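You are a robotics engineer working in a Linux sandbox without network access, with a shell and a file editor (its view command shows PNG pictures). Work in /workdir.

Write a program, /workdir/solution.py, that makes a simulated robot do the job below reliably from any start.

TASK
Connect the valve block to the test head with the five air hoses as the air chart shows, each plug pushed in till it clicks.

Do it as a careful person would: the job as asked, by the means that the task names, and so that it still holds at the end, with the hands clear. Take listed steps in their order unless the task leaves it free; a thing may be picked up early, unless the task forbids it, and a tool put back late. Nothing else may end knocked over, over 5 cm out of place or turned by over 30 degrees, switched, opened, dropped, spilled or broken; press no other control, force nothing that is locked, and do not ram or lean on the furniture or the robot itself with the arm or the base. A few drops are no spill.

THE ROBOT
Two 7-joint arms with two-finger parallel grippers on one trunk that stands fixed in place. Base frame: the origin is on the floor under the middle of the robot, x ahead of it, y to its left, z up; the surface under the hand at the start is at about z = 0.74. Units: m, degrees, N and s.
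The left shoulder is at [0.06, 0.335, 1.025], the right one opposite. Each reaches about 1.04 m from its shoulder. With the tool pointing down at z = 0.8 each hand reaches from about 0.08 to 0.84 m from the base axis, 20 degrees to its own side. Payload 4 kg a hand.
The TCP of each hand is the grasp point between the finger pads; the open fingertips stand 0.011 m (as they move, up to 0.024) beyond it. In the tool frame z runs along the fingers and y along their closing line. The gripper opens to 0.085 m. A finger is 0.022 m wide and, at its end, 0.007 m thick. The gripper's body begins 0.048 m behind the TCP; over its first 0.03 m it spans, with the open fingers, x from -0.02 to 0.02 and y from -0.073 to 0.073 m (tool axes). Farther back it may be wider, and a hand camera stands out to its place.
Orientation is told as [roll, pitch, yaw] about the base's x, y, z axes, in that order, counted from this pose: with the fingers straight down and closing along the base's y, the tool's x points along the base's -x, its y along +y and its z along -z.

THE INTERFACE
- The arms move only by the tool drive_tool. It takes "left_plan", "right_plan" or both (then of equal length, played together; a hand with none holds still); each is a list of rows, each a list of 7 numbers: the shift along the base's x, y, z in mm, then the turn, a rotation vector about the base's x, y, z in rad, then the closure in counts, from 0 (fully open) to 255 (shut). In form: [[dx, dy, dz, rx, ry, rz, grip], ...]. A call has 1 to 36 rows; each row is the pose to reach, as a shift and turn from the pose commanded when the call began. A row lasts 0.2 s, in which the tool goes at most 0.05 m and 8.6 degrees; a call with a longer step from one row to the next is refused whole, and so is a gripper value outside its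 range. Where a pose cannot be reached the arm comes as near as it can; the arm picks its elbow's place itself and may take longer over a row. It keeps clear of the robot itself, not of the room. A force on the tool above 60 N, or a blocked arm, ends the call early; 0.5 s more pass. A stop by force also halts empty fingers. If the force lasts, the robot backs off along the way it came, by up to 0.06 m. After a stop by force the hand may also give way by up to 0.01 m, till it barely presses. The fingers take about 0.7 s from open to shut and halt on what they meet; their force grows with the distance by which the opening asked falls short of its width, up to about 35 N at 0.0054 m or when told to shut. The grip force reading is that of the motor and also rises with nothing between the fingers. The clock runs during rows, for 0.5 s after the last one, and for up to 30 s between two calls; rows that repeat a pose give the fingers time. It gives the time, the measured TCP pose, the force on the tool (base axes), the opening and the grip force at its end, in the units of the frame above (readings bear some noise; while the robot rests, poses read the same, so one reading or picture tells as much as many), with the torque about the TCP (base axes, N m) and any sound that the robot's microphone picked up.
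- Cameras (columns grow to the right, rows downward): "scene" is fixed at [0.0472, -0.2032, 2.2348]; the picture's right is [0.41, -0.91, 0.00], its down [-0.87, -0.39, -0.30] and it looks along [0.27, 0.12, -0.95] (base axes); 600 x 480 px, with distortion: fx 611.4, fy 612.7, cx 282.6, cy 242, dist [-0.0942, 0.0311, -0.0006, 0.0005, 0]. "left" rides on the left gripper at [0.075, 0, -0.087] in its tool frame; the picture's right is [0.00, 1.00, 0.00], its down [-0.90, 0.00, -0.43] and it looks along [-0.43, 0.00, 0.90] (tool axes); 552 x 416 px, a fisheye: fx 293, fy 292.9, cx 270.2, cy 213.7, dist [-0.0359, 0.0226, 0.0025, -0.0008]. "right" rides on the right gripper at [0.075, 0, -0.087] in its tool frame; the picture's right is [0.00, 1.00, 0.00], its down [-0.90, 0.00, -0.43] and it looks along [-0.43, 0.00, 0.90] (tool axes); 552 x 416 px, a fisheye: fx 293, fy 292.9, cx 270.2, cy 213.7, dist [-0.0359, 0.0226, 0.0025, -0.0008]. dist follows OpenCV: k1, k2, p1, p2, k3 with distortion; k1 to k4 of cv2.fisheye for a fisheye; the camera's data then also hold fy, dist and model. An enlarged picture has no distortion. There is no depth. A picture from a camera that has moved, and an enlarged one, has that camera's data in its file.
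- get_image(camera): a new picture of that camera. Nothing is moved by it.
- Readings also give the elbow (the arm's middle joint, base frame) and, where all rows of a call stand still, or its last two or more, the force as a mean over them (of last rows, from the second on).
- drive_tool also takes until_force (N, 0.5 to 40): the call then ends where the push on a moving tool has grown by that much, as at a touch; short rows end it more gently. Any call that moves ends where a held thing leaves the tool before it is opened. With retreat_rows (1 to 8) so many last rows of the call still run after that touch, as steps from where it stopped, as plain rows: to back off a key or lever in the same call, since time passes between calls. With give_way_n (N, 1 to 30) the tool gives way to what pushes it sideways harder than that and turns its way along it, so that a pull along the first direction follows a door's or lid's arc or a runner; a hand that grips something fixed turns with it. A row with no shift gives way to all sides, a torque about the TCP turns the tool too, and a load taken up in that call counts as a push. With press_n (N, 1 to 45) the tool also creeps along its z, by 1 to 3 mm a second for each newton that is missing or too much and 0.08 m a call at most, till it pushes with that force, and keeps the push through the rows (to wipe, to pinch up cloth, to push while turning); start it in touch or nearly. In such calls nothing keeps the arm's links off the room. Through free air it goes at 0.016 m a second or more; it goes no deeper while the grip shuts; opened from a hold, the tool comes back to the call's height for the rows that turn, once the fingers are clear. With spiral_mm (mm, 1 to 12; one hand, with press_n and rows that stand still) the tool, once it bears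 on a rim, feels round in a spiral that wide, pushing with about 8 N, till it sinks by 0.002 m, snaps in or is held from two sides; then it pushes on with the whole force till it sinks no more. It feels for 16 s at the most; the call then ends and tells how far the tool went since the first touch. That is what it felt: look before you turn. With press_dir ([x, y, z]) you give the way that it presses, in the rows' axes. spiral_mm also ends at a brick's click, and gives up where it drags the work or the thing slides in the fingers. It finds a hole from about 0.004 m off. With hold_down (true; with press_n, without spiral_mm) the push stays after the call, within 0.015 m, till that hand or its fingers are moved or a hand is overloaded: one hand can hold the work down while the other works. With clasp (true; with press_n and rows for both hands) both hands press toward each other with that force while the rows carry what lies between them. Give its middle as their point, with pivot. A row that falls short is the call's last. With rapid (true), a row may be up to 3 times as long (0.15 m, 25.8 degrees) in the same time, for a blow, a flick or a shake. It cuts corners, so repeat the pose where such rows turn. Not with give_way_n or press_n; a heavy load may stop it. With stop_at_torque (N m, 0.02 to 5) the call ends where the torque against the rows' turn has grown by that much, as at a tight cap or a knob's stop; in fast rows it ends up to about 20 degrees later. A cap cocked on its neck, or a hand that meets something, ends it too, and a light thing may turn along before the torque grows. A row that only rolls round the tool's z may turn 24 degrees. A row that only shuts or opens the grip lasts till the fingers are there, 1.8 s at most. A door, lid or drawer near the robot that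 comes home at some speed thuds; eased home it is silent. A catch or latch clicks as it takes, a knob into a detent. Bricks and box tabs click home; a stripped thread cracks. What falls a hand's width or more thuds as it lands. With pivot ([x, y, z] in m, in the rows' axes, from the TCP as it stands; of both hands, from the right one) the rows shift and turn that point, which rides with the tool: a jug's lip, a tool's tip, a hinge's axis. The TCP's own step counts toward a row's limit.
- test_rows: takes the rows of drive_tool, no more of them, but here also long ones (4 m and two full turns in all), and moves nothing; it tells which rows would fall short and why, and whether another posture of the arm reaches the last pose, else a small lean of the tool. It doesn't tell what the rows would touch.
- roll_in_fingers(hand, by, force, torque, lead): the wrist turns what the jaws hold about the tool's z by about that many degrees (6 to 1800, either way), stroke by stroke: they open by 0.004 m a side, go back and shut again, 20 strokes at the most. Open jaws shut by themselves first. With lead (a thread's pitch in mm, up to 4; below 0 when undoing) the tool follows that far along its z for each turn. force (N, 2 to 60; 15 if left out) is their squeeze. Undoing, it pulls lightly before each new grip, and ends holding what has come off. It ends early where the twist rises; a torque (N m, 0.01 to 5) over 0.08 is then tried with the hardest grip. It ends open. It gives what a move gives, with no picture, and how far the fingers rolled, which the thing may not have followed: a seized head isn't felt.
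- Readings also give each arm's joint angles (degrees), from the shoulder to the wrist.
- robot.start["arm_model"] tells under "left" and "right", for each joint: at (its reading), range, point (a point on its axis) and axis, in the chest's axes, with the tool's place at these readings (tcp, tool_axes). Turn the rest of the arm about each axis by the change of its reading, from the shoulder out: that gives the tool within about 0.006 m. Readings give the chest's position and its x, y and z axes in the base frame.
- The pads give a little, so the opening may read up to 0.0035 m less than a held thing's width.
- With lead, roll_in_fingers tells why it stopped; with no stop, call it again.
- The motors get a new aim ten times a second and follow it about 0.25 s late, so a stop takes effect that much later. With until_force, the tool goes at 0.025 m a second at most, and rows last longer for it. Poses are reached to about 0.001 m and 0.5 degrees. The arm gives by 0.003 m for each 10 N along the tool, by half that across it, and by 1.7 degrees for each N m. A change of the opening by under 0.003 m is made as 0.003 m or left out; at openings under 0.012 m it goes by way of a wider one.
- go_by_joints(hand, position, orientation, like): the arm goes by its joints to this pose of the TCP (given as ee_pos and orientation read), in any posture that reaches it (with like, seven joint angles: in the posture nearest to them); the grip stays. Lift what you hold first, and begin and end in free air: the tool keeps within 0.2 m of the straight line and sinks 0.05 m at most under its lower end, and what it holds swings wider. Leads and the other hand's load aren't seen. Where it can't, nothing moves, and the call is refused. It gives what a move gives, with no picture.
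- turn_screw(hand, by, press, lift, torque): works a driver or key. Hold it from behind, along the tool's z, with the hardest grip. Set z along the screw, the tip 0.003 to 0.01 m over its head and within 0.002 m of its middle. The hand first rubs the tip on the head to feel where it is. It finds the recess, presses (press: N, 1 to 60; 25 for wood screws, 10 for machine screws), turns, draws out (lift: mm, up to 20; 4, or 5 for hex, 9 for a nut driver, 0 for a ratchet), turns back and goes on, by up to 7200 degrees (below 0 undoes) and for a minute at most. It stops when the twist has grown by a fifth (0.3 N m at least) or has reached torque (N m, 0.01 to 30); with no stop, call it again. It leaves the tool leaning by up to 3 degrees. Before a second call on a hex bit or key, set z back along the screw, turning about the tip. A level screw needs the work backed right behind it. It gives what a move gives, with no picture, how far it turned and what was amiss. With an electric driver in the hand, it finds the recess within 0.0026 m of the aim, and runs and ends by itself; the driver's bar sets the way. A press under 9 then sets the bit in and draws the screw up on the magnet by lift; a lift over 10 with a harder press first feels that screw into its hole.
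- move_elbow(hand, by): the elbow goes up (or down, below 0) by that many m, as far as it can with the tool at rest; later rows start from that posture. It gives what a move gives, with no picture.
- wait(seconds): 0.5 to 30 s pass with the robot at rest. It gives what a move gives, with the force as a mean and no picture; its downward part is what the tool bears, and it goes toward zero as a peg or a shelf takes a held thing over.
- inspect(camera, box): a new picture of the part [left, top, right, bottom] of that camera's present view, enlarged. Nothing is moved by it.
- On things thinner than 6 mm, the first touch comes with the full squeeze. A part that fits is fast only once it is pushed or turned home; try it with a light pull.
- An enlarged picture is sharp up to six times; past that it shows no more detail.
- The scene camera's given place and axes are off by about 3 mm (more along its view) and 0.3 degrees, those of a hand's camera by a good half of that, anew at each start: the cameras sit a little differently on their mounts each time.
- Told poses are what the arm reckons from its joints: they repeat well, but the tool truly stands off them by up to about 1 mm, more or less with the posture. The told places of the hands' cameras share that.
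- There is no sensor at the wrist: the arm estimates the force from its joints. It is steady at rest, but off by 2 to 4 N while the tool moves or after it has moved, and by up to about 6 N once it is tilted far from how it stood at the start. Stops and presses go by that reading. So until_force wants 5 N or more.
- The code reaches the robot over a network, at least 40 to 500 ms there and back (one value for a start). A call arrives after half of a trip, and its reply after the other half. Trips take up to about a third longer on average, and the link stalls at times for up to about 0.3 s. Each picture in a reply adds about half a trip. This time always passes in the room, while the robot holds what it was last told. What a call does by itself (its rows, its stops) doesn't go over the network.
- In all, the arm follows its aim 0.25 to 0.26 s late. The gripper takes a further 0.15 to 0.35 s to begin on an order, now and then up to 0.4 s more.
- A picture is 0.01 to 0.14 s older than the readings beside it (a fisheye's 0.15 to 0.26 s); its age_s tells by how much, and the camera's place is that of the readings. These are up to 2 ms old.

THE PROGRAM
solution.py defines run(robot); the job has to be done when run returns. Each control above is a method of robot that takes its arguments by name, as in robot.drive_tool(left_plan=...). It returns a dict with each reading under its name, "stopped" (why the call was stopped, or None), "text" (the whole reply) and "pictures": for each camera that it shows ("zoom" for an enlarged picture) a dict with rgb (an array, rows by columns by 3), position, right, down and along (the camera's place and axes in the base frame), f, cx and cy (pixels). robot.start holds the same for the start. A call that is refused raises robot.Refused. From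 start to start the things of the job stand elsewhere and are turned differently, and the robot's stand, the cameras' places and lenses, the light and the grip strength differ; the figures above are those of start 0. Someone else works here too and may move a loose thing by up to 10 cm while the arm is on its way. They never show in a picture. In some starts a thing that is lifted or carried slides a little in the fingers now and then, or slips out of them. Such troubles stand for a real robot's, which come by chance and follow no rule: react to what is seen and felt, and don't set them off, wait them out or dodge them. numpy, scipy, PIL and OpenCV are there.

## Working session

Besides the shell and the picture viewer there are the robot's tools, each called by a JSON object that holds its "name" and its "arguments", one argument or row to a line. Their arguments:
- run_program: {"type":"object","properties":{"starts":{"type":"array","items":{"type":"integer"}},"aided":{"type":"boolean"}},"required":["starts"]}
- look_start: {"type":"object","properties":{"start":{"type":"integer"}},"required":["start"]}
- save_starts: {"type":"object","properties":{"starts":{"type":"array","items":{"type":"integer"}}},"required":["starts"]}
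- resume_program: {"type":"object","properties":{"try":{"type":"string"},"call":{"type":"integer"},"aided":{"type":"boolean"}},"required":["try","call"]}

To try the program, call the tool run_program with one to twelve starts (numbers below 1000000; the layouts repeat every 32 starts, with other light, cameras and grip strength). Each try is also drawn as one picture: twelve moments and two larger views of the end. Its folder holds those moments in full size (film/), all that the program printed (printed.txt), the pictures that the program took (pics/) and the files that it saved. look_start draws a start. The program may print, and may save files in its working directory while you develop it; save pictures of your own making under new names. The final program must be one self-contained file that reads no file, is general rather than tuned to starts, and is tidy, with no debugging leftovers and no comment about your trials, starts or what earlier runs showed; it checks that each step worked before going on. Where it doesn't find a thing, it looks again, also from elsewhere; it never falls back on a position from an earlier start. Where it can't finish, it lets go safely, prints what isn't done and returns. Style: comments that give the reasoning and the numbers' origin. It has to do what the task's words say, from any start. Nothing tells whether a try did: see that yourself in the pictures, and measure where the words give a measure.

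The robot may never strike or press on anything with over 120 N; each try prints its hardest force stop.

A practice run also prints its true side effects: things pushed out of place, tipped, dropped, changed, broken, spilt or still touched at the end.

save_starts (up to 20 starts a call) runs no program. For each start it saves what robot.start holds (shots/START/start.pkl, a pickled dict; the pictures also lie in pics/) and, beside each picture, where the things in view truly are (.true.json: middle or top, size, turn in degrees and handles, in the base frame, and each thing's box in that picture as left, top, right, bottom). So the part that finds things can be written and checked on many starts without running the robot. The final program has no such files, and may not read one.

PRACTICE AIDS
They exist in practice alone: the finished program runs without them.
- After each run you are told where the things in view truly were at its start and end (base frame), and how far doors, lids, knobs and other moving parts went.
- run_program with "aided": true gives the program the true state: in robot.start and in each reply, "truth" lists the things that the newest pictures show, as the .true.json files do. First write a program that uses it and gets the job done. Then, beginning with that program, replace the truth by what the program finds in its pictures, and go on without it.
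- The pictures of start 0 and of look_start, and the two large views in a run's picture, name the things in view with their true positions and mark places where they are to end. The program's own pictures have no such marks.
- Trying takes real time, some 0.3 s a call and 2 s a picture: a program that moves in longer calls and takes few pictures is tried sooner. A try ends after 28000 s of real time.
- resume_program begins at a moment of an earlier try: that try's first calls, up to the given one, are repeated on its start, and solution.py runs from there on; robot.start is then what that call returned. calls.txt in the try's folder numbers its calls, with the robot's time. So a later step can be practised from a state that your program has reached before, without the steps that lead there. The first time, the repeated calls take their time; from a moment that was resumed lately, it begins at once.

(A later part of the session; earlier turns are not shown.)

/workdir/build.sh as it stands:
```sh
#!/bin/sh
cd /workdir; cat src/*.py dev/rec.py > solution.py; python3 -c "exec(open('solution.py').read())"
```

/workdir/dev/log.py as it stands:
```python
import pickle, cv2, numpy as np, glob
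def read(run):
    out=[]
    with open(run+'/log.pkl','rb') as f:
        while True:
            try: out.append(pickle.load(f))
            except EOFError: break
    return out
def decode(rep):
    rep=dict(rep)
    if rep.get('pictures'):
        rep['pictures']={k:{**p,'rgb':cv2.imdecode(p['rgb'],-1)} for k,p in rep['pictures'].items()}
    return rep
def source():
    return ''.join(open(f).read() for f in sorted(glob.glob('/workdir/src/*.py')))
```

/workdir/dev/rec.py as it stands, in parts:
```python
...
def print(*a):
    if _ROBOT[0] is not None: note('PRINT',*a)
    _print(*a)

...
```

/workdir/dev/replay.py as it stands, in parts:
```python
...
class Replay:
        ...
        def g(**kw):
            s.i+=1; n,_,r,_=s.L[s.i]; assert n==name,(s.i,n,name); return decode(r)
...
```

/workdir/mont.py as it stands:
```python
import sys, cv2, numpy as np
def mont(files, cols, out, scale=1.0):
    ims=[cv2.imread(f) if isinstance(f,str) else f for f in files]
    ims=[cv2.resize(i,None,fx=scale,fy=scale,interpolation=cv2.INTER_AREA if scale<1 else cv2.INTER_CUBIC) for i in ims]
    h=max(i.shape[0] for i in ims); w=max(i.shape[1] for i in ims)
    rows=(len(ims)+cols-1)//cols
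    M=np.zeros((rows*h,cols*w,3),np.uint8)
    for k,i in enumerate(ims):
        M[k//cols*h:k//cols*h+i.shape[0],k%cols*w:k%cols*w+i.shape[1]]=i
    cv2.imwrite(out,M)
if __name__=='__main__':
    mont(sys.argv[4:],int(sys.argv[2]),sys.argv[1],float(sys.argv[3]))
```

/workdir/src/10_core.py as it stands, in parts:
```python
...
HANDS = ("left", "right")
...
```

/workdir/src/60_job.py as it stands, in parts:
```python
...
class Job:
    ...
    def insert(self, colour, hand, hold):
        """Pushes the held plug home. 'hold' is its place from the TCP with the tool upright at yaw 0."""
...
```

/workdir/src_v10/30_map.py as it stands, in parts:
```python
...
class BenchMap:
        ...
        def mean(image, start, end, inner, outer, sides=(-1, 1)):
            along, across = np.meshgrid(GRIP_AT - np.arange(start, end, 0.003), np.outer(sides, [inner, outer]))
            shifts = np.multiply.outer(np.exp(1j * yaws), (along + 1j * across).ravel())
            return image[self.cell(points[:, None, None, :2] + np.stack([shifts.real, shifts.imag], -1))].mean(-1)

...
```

View /workdir/view/e433b.png

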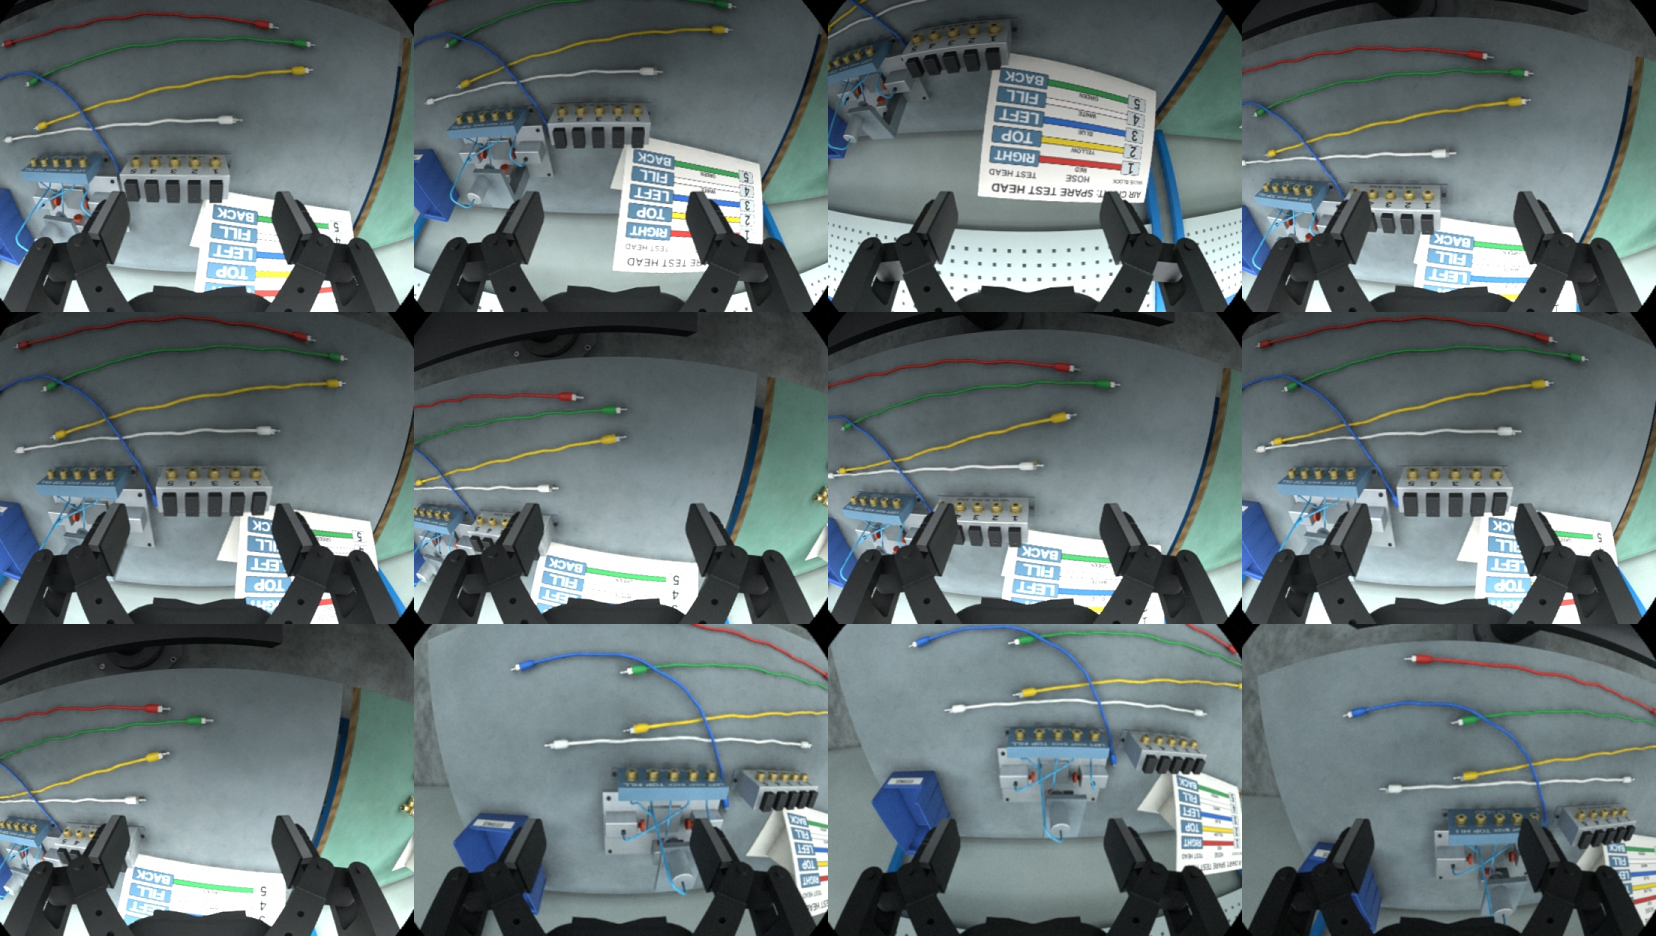

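```bash
cd /workdir && cat > t54.py <<'E'
import sys; sys.path.insert(0,'dev')
from replay import *
import re, json
from PIL import Image
def slope(rgb):
    rgb=np.asarray(rgb,np.float32); reg=rgb[20:200:4,80:470:4]
    v,u=np.mgrid[20:200:4,80:470:4]; g=np.log(reg.mean(-1)+1).ravel()
    A=np.column_stack([np.ones(g.size),(u.ravel()-276)/200,(v.ravel()-208)/200]); w=np.ones(g.size)
    for _ in range(12):
        p=np.linalg.lstsq(A*w[:,None],g*w,rcond=None)[0]; w=1/np.sqrt(1+((g-A@p)/0.05)**2)
    return p[1:]
out={}
for d in sorted(glob.glob('runs/*/pics/000_left.png'))+glob.glob('shots/*/pics/000_left.png'):
    n=int(re.search(r'(?:start|shots/)(\d+)',d).group(1))
    if (n,'left') in out: continue
    for h in HANDS:
        f=d.replace('left',h)
        if os.path.exists(f): out[n,h]=(*slope(Image.open(f).convert('RGB')),d.startswith('runs'))
K=list(out); A=np.array([out[k] for k in K]); print(len(K))
print(np.percentile(A[:,:2],[0,1,5,25,50,75,95,99,100],axis=0))
m=np.linalg.norm(A[:,:2]-np.median(A[:,:2],0),axis=1)
for i in np.argsort(-m)[:16]: print(K[i],A[i])
E
python3 t54.py
```

```text
524
[[-0.149 -0.25 ]
 [-0.125 -0.216]
 [-0.09  -0.167]
 [-0.038 -0.117]
 [ 0.001 -0.078]
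 [ 0.049 -0.016]
 [ 0.1    0.264]
 [ 0.132  0.329]
 [ 0.157  0.597]]
(433, 'left') [0.04  0.597 1.   ]
(104, 'left') [0.032 0.468 1.   ]
(368, 'left') [0.017 0.413 0.   ]
(334, 'left') [0.048 0.349 0.   ]
(386, 'left') [0.024 0.338 0.   ]
(427, 'left') [-0.004  0.333  1.   ]
(346, 'right') [-0.104  0.315  0.   ]
(398, 'left') [0.033 0.316 0.   ]
(110, 'left') [-0.023  0.316  1.   ]
(388, 'right') [-0.051  0.308  0.   ]
(304, 'left') [-0.037  0.307  0.   ]
(103, 'right') [0.007 0.307 1.   ]
(314, 'left') [0.084 0.297 0.   ]
(249, 'left') [0.037 0.302 1.   ]
(135, 'left') [0.068 0.295 1.   ]
(235, 'left') [0.    0.298 1.   ]
```

```bash
cd /workdir && cat t50.py; ./build.sh
```

```text
# first survey with spoiled pictures
import sys; sys.path.insert(0,'dev')
from t48 import *
M=NEW
def survey(L,opt):
    st=decode(L[0][2]); R=types.SimpleNamespace(start=st); A=M.Arms(R)
    for h in HANDS:
        t=np.median(spoil(st['pictures'][h],**opt)['rgb'][60:200,150:400],(0,1)); A.balance[h]=t/t.mean()
    for h in HANDS:
        m=M.measure_mount(A.view(h,st['pictures'][h]))
        if m is not None: A.mount[h]=m
    j=next(i for i,l in enumerate(L) if l[0]=='inspect' and l[1]['box'][2]-l[1]['box'][0]!=280 and L[i-1][0]=='get_image')
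    k=next(i for i in range(j,len(L)) if L[i][0]=='get_image' and L[i+1][0]=='get_image')
    V=[A.view(L[i][1]['camera'],spoil(list(decode(L[i][2])['pictures'].values())[0],**opt)) for i in (k,k+1)]
    tcp=np.mean([v.tcp for v in V],0); mid=np.array([round((tcp[0]+0.15-0.53)/0.05)*0.05+0.53,round(tcp[1]/0.05)*0.05,0.792])
    rows={h:M.Row(mid+[0,SIDE[h]*0.13,0],0) for h in HANDS}; rows['left'].boxes=VALVE_BLOCK; rows['right'].boxes=TEST_HEAD
    B=M.BenchMap(V,rows,0.74,set(),[]); T=[t for t in L[k][2]['truth']+L[k+1][2]['truth'] if t['name'].endswith('plug')]
    bad=[]
    for c in COLOURS:
        h=B.trace(c)
        if h is None: bad.append(c+' unseen'); continue
        for p in h.plugs:
            if p is None: bad.append(c+' None'); continue
            e=min(np.linalg.norm((p.at(0.023)-t['centre'])[:2]) for t in T if t['name'].startswith(c))
            if e>0.011: bad.append('%s off %.0f'%(c,e*1000))
    return bad
for name in sys.argv[2:]:
    out={}
    keys=[n for n in sorted(S) if n!=236 and 'truth' in S[n][1][0][2]][::int(sys.argv[1])]
    for n in keys:
        try: b=survey(S[n][1],SPOIL[name])
        except (StopIteration,IndexError): continue
        if b: out[n]=b
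    print(name,len(keys),out,flush=True)
```

{"name": "run_program", "arguments": {
  "starts": [368,334,386,346,388],
  "aided": true
}}

```text
start 368: the program ran to its end; ended at 402 s after 186 calls; force stops 0; side effects: none; picture: runs/065_start368/film.png
truly, at the start (base frame, m): blue air hose middle [0.363, -0.121, 0.744]; blue hose plug middle [0.348, 0.163, 0.748], turned -177.0 degrees; blue hose plug middle [0.378, -0.406, 0.748], turned 3.0 degrees; red air hose middle [0.384, -0.056, 0.744]; red hose plug middle [0.358, 0.227, 0.748], turned -175.0 degrees; red hose plug middle [0.41, -0.34, 0.748], turned 5.0 degrees; green air hose middle [0.506, -0.229, 0.748]; green hose plug middle [0.438, 0.046, 0.748], turned -162.0 degrees; green hose plug middle [0.586, -0.501, 0.748], turned 19.0 degrees; yellow air hose middle [0.478, -0.087, 0.745]; yellow hose plug middle [0.463, 0.195, 0.748], turned 175.0 degrees; yellow hose plug middle [0.523, -0.366, 0.748], turned 7.0 degrees; white air hose middle [0.503, -0.16, 0.746]; white hose plug middle [0.553, 0.119, 0.748], turned 178.0 degrees; white hose plug middle [0.443, -0.439, 0.748], turned -9.0 degrees
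truly, at the end (base frame, m): blue air hose middle [0.479, -0.11, 0.766]; blue hose plug middle [0.62, -0.02, 0.792], turned 90.0 degrees; blue hose plug middle [0.62, -0.208, 0.792], turned 90.0 degrees; red air hose middle [0.49, -0.095, 0.765]; red hose plug middle [0.62, 0.052, 0.792], turned 90.0 degrees; red hose plug middle [0.62, -0.244, 0.792], turned 90.0 degrees; green air hose middle [0.515, -0.244, 0.767]; green hose plug middle [0.62, -0.092, 0.792], turned 90.0 degrees; green hose plug middle [0.62, -0.28, 0.792], turned 90.0 degrees; yellow air hose middle [0.509, -0.147, 0.766]; yellow hose plug middle [0.62, 0.016, 0.792], turned 89.0 degrees; yellow hose plug middle [0.62, -0.316, 0.792], turned 90.0 degrees; white air hose middle [0.504, -0.204, 0.77]; white hose plug middle [0.62, -0.056, 0.792], turned 90.0 degrees; white hose plug middle [0.62, -0.352, 0.792], turned 90.0 degrees; air chart middle [0.853, 0.188, 0.873], turned -85.0 degrees
All five hoses are connected as the chart shows.
cpu 34.0

start 334: the program ran to its end; ended at 344 s after 163 calls; force stops 0; side effects: none; picture: runs/065_start334/film.png
truly, at the start (base frame, m): blue air hose middle [0.435, 0.091, 0.746]; blue hose plug middle [0.477, 0.372, 0.748], turned 173.0 degrees; blue hose plug middle [0.353, -0.179, 0.748], turned -24.0 degrees; red air hose middle [0.389, 0.01, 0.744]; red hose plug middle [0.378, 0.293, 0.748], turned 176.0 degrees; red hose plug middle [0.418, -0.272, 0.748], turned 1.0 degrees; green air hose middle [0.535, 0.096, 0.744]; green hose plug middle [0.601, 0.374, 0.748], turned 167.0 degrees; green hose plug middle [0.469, -0.181, 0.748], turned -13.0 degrees; yellow air hose middle [0.606, -0.069, 0.744];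 yellow hose plug middle [0.607, 0.216, 0.748], turned 179.0 degrees; yellow hose plug middle [0.606, -0.354, 0.748], turned 0.0 degrees; white air hose middle [0.576, 0.007, 0.744]; white hose plug middle [0.601, 0.291, 0.748], turned 174.0 degrees; white hose plug middle [0.55, -0.277, 0.748], turned -5.0 degrees
truly, at the end (base frame, m): blue air hose middle [0.479, 0.038, 0.767]; blue hose plug middle [0.62, 0.13, 0.792], turned 90.0 degrees; blue hose plug middle [0.62, -0.058, 0.792], turned 90.0 degrees; red air hose middle [0.488, 0.055, 0.772]; red hose plug middle [0.62, 0.202, 0.792], turned 90.0 degrees; red hose plug middle [0.62, -0.094, 0.792], turned 90.0 degrees; green air hose middle [0.479, -0.036, 0.767]; green hose plug middle [0.62, 0.058, 0.792], turned 90.0 degrees; green hose plug middle [0.62, -0.13, 0.792], turned 90.0 degrees; yellow air hose middle [0.496, -0.004, 0.765]; yellow hose plug middle [0.62, 0.166, 0.792], turned 90.0 degrees; yellow hose plug middle [0.62, -0.166, 0.792], turned 90.0 degrees; white air hose middle [0.494, -0.045, 0.765]; white hose plug middle [0.62, 0.094, 0.792], turned 90.0 degrees; white hose plug middle [0.62, -0.202, 0.792], turned 90.0 degrees; air chart middle [0.85, 0.231, 0.873], turned -97.0 degrees
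All five hoses are connected as the chart shows.
cpu 16.4

start 386: the program ran to its end; ended at 344 s after 173 calls; force stops 0; side effects: none; picture: runs/065_start386/film.png
truly, at the start (base frame, m): blue air hose middle [0.365, -0.106, 0.744]; blue hose plug middle [0.365, 0.179, 0.748], turned 180.0 degrees; blue hose plug middle [0.364, -0.391, 0.748], turned 0.0 degrees; red air hose middle [0.515, -0.025, 0.744]; red hose plug middle [0.516, 0.26, 0.748], turned -177.0 degrees; red hose plug middle [0.516, -0.31, 0.748], turned 0.0 degrees; green air hose middle [0.455, -0.172, 0.744]; green hose plug middle [0.458, 0.113, 0.748], turned 179.0 degrees; green hose plug middle [0.452, -0.457, 0.748], turned -1.0 degrees; yellow air hose middle [0.55, -0.104, 0.745]; yellow hose plug middle [0.484, 0.172, 0.748], turned -158.0 degrees; yellow hose plug middle [0.596, -0.386, 0.748], turned 9.0 degrees; white air hose middle [0.606, -0.171, 0.744]; white hose plug middle [0.576, 0.112, 0.748], turned -174.0 degrees; white hose plug middle [0.636, -0.455, 0.748], turned 6.0 degrees
truly, at the end (base frame, m): blue air hose middle [0.478, -0.064, 0.769]; blue hose plug middle [0.62, 0.03, 0.792], turned 90.0 degrees; blue hose plug middle [0.62, -0.158, 0.792], turned 90.0 degrees; red air hose middle [0.492, -0.06, 0.766]; red hose plug middle [0.62, 0.102, 0.792], turned 90.0 degrees; red hose plug middle [0.62, -0.194, 0.792], turned 90.0 degrees; green air hose middle [0.484, -0.104, 0.768]; green hose plug middle [0.62, -0.042, 0.792], turned 89.0 degrees; green hose plug middle [0.62, -0.23, 0.792], turned 90.0 degrees; yellow air hose middle [0.497, -0.1, 0.765]; yellow hose plug middle [0.62, 0.066, 0.792], turned 90.0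 degrees; yellow hose plug middle [0.62, -0.266, 0.792], turned 90.0 degrees; white air hose middle [0.49, -0.151, 0.767]; white hose plug middle [0.62, -0.006, 0.792], turned 90.0 degrees; white hose plug middle [0.62, -0.302, 0.792], turned 90.0 degrees; air chart middle [0.844, 0.229, 0.873], turned -85.0 degrees
All five hoses are connected as the chart shows.
cpu 19.1

start 346: the program ran to its end; ended at 542 s after 233 calls; force stops 0; side effects: none; picture: runs/065_start346/film.png
truly, at the start (base frame, m): blue air hose middle [0.402, 0.016, 0.744]; blue hose plug middle [0.435, 0.299, 0.748], turned 173.0 degrees; blue hose plug middle [0.37, -0.267, 0.748], turned -7.0 degrees; red air hose middle [0.517, 0.048, 0.744]; red hose plug middle [0.522, 0.333, 0.748], turned -178.0 degrees; red hose plug middle [0.516, -0.237, 0.748], turned -1.0 degrees; green air hose middle [0.528, 0.043, 0.746]; green hose plug middle [0.474, 0.322, 0.748], turned -171.0 degrees; green hose plug middle [0.586, -0.236, 0.748], turned 12.0 degrees; yellow air hose middle [0.574, -0.152, 0.744]; yellow hose plug middle [0.57, 0.132, 0.748], turned -174.0 degrees; yellow hose plug middle [0.562, -0.437, 0.748], turned -3.0 degrees; white air hose middle [0.6, -0.002, 0.744]; white hose plug middle [0.588, 0.283, 0.748], turned -177.0 degrees; white hose plug middle [0.612, -0.287, 0.748], turned 2.0 degrees; air chart middle [0.82, 0.224, 0.873], turned -70.0 degrees
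truly, at the end (base frame, m): blue air hose middle [0.478, -0.012, 0.768]; blue hose plug middle [0.62, 0.08, 0.792], turned 90.0 degrees; blue hose plug middle [0.62, -0.108, 0.792], turned 90.0 degrees; red air hose middle [0.495, -0.017, 0.765]; red hose plug middle [0.62, 0.152, 0.792], turned 90.0 degrees; red hose plug middle [0.62, -0.144, 0.792], turned 90.0 degrees; green air hose middle [0.494, -0.046, 0.777]; green hose plug middle [0.62, 0.008, 0.792], turned 89.0 degrees; green hose plug middle [0.62, -0.18, 0.792], turned 91.0 degrees; yellow air hose middle [0.497, -0.052, 0.767]; yellow hose plug middle [0.62, 0.116, 0.792], turned 91.0 degrees; yellow hose plug middle [0.62, -0.216, 0.792], turned 90.0 degrees; white air hose middle [0.496, -0.079, 0.77]; white hose plug middle [0.62, 0.044, 0.792], turned -92.0 degrees; white hose plug middle [0.62, -0.252, 0.792], turned -91.0 degrees; air chart middle [0.82, 0.224, 0.873], turned -70.0 degrees
Trying again: the yellow plug has shifted too far in the right hand
All five hoses are connected as the chart shows.
cpu 60.5

start 388: the program ran to its end; ended at 1501 s after 711 calls; force stops 0; side effects: ah blue b on the floor; picture: runs/065_start388/film.png
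truly, at the start (base frame, m): blue air hose middle [0.372, 0.007, 0.744]; blue hose plug middle [0.375, 0.291, 0.748], turned -179.0 degrees; blue hose plug middle [0.329, -0.272, 0.748], turned -20.0 degrees; red air hose middle [0.396, -0.111, 0.744]; red hose plug middle [0.403, 0.174, 0.748], turned 178.0 degrees; red hose plug middle [0.388, -0.396, 0.748], turned -2.0 degrees; green air hose middle [0.559, -0.012, 0.744]; green hose plug middle [0.546, 0.272, 0.748], turned -177.0 degrees; green hose plug middle [0.572, -0.297, 0.748], turned 3.0 degrees; yellow air hose middle [0.621, -0.151, 0.744]; yellow hose plug middle [0.608, 0.134, 0.748], turned -177.0 degrees; yellow hose plug middle [0.634, -0.435, 0.748], turned 3.0 degrees; white air hose middle [0.455, 0.019, 0.744]; white hose plug middle [0.473, 0.304, 0.748], turned 176.0 degrees; white hose plug middle [0.437, -0.265, 0.748], turned -4.0 degrees
truly, at the end (base frame, m): blue air hose middle [0.316, 0.356, 0.011]; blue hose plug middle [0.186, 0.12, 0.058], turned -43.0 degrees; blue hose plug middle [0.342, 0.628, 0.008], turned -171.0 degrees; red air hose middle [0.489, -0.047, 0.769]; red hose plug middle [0.62, 0.102, 0.792], turned 90.0 degrees; red hose plug middle [0.62, -0.194, 0.792], turned 90.0 degrees; green air hose middle [0.48, -0.13, 0.765]; green hose plug middle [0.62, -0.042, 0.792], turned 89.0 degrees; green hose plug middle [0.62, -0.23, 0.792], turned 90.0 degrees; yellow air hose middle [0.497, -0.101, 0.764]; yellow hose plug middle [0.62, 0.066, 0.792], turned 90.0 degrees; yellow hose plug middle [0.62, -0.266, 0.792], turned 90.0 degrees; white air hose middle [0.392, -0.094, 0.72]; white hose plug middle [0.619, -0.006, 0.792], turned 92.0 degrees; white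 hose plug middle [0.283, -0.141, 0.52], turned -126.0 degrees; air chart middle [0.823, 0.208, 0.873], turned -72.0 degrees
Trying again: the right fingers shut on 18.5 mm
Trying again: the white plug has shifted too far in the right hand
Trying again: the right fingers shut on 0.0 mm
Trying again: the right fingers shut on 1.5 mm
Trying again: the right fingers shut on 0.0 mm
Trying again: the right fingers shut on 0.0 mm
Trying again: the right fingers shut on 0.0 mm
Trying again: the right fingers shut on 0.0 mm
Trying again: the right fingers shut on 0.0 mm
Trying again: the right fingers shut on 0.0 mm
Trying again: the right fingers shut on 0.0 mm
Trying again: the right fingers shut on 0.0 mm
Trying again: the right fingers shut on 0.0 mm
Not done: the blue hose's left plug, the blue hose's right plug, the white hose's right plug
cpu 133.9
```

```bash
cd /workdir && cut -c1-175 runs/065_start388/notes.txt | grep -v unwind | head -90
```

```text
[19] round green [] 1.23 shift yellow right g0.42 at [ 0.634 -0.427] yaw 270 by [-0.03   0.052] turn 0 o24 lift 25 cost 0.00
[23] PRINT Trying again: the right fingers shut on 18.5 mm
[28] round green [] 1.21 None
[30] lying green left [ 1.3  0.8 -0. ] 0.957 None
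[31] lying green right [ 0.5 -2.1 -0.2] 0.88 None
[38] hold green left [ 11.4  -0.  -17. ] 5.44 0.4459539 [ 10.3  -0.6 -15.5] tilt 4 yaw 91.0
[40] press green left [14.3 -0.8 -0.7] [-0.4  6.1  0.1] 1 d from two [ 10.9  -0.2 -16.2] tilt 5 yaw 90.0
[45] hold green right [ 11.2   0.5 -18.4] 0.562 0.3757441 [ 10.8  -0.4 -17.1] tilt 0 yaw 90.0
[47] press green right [14.  -0.3 -1.1] [0.1 1.2 0. ] 1 d from two [ 10.8  -1.4 -17.1] tilt 0 yaw 90.0
[52] round white [] 1.2 shift yellow right g-0.39 at [ 0.632 -0.393] yaw -89 by [-0.165  0.113] turn 40 o17 lift 25 cost 0.10
[63] round yellow [] 0 None
[65] lying yellow left [ 1.6  0.5 -0. ] 0.967 None
[66] lying yellow right [ 0.3 -0.5  0.1] 0.956 None
[73] hold yellow left [ 11.9   0.2 -18.1] 0.75 0.43802246 [ 11.4   0.1 -16.6] tilt 0 yaw 91.0
[75] press yellow left [14.2 -0.6 -1. ] [-0.1  1.3  0.1] 1 d from two [ 11.9  -0.2 -16.9] tilt 0 yaw 90.0
[80] hold yellow right [ 10.4   0.5 -16.4] 4.5 0.39266974 [ 10.4  -0.8 -15.8] tilt 4 yaw 90.0
[82] press yellow right [13.4 -0.4 -0.1] [-0.   4.9 -0.2] 1 d from two [ 10.6  -1.3 -16.1] tilt 5 yaw 90.0
[87] round white [] 0 None
[89] lying white left [ 2.2 -1.4  0.2] 0.986 None
[90] lying white right [ 0.1 -1.7  0.2] 0.956 None
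[97] hold white left [ 12.6   0.  -18.9] 1.12 0.43888834 [ 12.2   0.2 -17.1] tilt 0 yaw 90.0
[99] press white left [14.5 -0.5 -1.5] [-0.2  1.7  0.4] 1 d from two [ 12.   -0.4 -17.2] tilt 1 yaw 90.0
[104] hold white right [ 10.5   0.5 -17.4] 1.88 0.07061695 [ 10.   -0.9 -13.7] tilt 30 yaw 103.0
[106] hold white right [ 10.9   0.2 -16.2] 9.38 0.06469124 [ 10.   -1.  -13.7] tilt 30 yaw 103.0
[106] PRINT Trying again: the white plug has shifted too far in the right hand
[119] round red [] 1.94 None
[121] lying red left [1.8 2.1 0. ] 0.967 None
[122] lying red right [0.5 0.4 0.2] 0.956 None
[129] hold red left [ 12.    0.1 -18.9] 0.75 0.42525885 [ 11.3  -0.2 -17.3] tilt 0 yaw 90.0
[131] press red left [14.9 -0.6 -1.9] [-0.3  1.3  0.3] 1 d from two [ 11.4  -0.3 -16.8] tilt 0 yaw 90.0
[136] hold red right [ 10.8   0.3 -17.2] 3 0.37343472 [ 10.4  -0.9 -16.3] tilt 3 yaw 90.0
[138] press red right [13.5 -0.7  0. ] [ 0.1  3.8 -0.1] 1 d from two [ 10.8  -1.  -17.1] tilt 3 yaw 90.0
[149] round None [] 1.92 shift white right g0.08 at [ 0.344 -0.073] yaw -164 by [ 0.031 -0.025] turn -24 o17 lift 25 cost 0.00
[155] PRINT Trying again: the right fingers shut on 0.0 mm
[167] round None [] 1.95 shift white left g-0.07 at [ 0.38  -0.055] yaw 19 by [ 0.007 -0.019] turn 12 o17 lift 25 cost 0.10
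[184] round None [] 1.92 shift white right g-0.13 at [ 0.338 -0.093] yaw -171 by [ 0.028 -0.029] turn -24 o17 lift 25 cost 0.20
[189] PRINT Trying again: the right fingers shut on 1.5 mm
[202] round None [] 1.94 shift white left g-0.32 at [ 0.368 -0.076] yaw 28 by [0.019 0.004] turn 12 o17 lift 25 cost 0.30
[219] round None [] 1.91 shift white right g-0.61 at [ 0.344 -0.094] yaw -161 by [ 0.016 -0.012] turn 12 o17 lift 25 cost 0.60
[239] round None [] 1.75 shift white left g-1.67 at [ 0.392 -0.077] yaw 29 by [0.002 0.02 ] turn 12 o17 lift 25 cost 1.70
[258] round None [] 1.8 shift white right g-0.62 at [ 0.323 -0.093] yaw 350 by [ 0.026 -0.054] turn -36 o17 lift 25 cost 0.80
[263] PRINT Trying again: the right fingers shut on 0.0 mm
[274] round None [] 1.9 shift white right g-0.92 at [ 0.32 -0.09] yaw 351 by [ 0.047 -0.038] turn -36 o17 lift 25 cost 1.10
[291] round None [] 1.71 shift white left g-2.24 at [ 0.41  -0.093] yaw 30 by [ 0.01  -0.017] turn 12 o17 lift 25 cost 2.23
[310] round None [] 1.82 shift white left g-2.01 at [ 0.47  -0.053] yaw 30 by [ 0.02  -0.035] turn 24 o17 lift 25 cost 2.02
[327] round None [] 1.77 shift white left g-1.24 at [ 0.392 -0.087] yaw 31 by [ 0.073 -0.032] turn 48 o17 lift 65 cost 1.40
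[344] round None [] 1.61 shift white right g-0.93 at [ 0.332 -0.138] yaw -136 by [0.035 0.019] turn 24 o17 lift 25 cost 1.10
[349] PRINT Trying again: the right fingers shut on 0.0 mm
[360] round None [] 1.64 shift white right g-1.16 at [ 0.362 -0.115] yaw -150 by [0.01  0.017] turn 12 o17 lift 25 cost 1.20
[365] PRINT Trying again: the right fingers shut on 0.0 mm
[376] round None [] 1.67 shift white right g-1.46 at [ 0.362 -0.114] yaw -155 by [0.012 0.016] turn 12 o17 lift 25 cost 1.50
[396] round None [] 1.77 shift white left g-3.09 at [ 0.398 -0.08 ] yaw 30 by [ 0.03  -0.052] turn 36 o17 lift 65 cost 3.12
[413] round None [] 1.63 shift white right g-1.65 at [ 0.346 -0.13 ] yaw -143 by [0.012 0.016] turn 12 o17 lift 25 cost 1.70
[418] PRINT Trying again: the right fingers shut on 0.0 mm
[429] round None [] 1.6 shift white right g-1.83 at [ 0.332 -0.141] yaw -136 by [0.035 0.019] turn 24 o17 lift 25 cost 2.00
[446] round None [] 1.57 shift white right g-1.79 at [ 0.326 -0.138] yaw -134 by [0.051 0.031] turn 36 o17 lift 25 cost 2.10
[451] PRINT Trying again: the right fingers shut on 0.0 mm
[462] round None [] 1.61 shift white right g-2.16 at [ 0.362 -0.108] yaw -162 by [0.006 0.019] turn 12 o17 lift 25 cost 2.20
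[468] PRINT Trying again: the right fingers shut on 0.0 mm
[480] round None [] 1.64 shift white left g-2.12 at [ 0.476 -0.055] yaw 33 by [0.001 0.02 ] turn 8 o17 lift 25 cost 2.11
[497] round None [] 1.7 shift white left g-2.19 at [ 0.38  -0.097] yaw 26 by [0.003 0.02 ] turn 12 o17 lift 25 cost 2.22
[514] round None [] 1.68 shift white left g-2.69 at [ 0.386 -0.074] yaw 30 by [ 0.051 -0.086] turn 60 o17 lift 65 cost 2.91
[531] round None [] 1.66 shift white left g-2.34 at [ 0.464 -0.074] yaw 32 by [ 0.01  -0.017] turn 12 o17 lift 25 cost 2.33
[548] round None [] 1.61 shift white right g-2.86 at [ 0.356 -0.112] yaw -150 by [0.01  0.017] turn 12 o17 lift 25 cost 2.90
[553] PRINT Trying again: the right fingers shut on 0.0 mm
[564] round None [] 1.67 shift white right g-3.16 at [ 0.344 -0.119] yaw -147 by [0.009 0.018] turn 12 o17 lift 25 cost 3.20
[569] PRINT Trying again: the right fingers shut on 0.0 mm
[580] round None [] 1.67 shift white right g-3.01 at [ 0.338 -0.121] yaw -142 by [0.037 0.016] turn 24 o17 lift 25 cost 3.10
[585] PRINT Trying again: the right fingers shut on 0.0 mm
[596] round None [] 1.65 shift white right g-3.27 at [ 0.326 -0.131] yaw -139 by [ 0.053 -0.06 ] turn 48 o17 lift 25 cost 3.60
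[613] round None [] 1.72 shift white left g-4.68 at [ 0.458 -0.066] yaw 25 by [ 0.02  -0.002] turn 12 o17 lift 25 cost 4.67
[632] round None [] 1.6 shift white left g-4.47 at [ 0.47  -0.049] yaw 30 by [0.002 0.02 ] turn 8 o17 lift 25 cost 4.47
[651] round None [] 1.68 shift white left g-3.45 at [ 0.368 -0.09 ] yaw 42 by [0.011 0.017] turn 12 o17 lift 25 cost 3.50
[668] round None [] 1.7 shift white left g-3.49 at [ 0.38 -0.07] yaw 36 by [ 0.081 -0.114] turn 56 o17 lift 65 cost 3.80
[685] round None [] 1.67 shift white left g-4.13 at [ 0.47  -0.064] yaw 32 by [ 0.021 -0.034] turn 24 o17 lift 25 cost 4.13
[702] round None [] 1.6 shift white left g-4.34 at [ 0.362 -0.106] yaw 25 by [ 0.008 -0.018] turn 8 o17 lift 25 cost 4.20
[711] PRINT Not done: the blue hose's left plug, the blue hose's right plug, the white hose's right plug
[711] PRINT cpu 134
```

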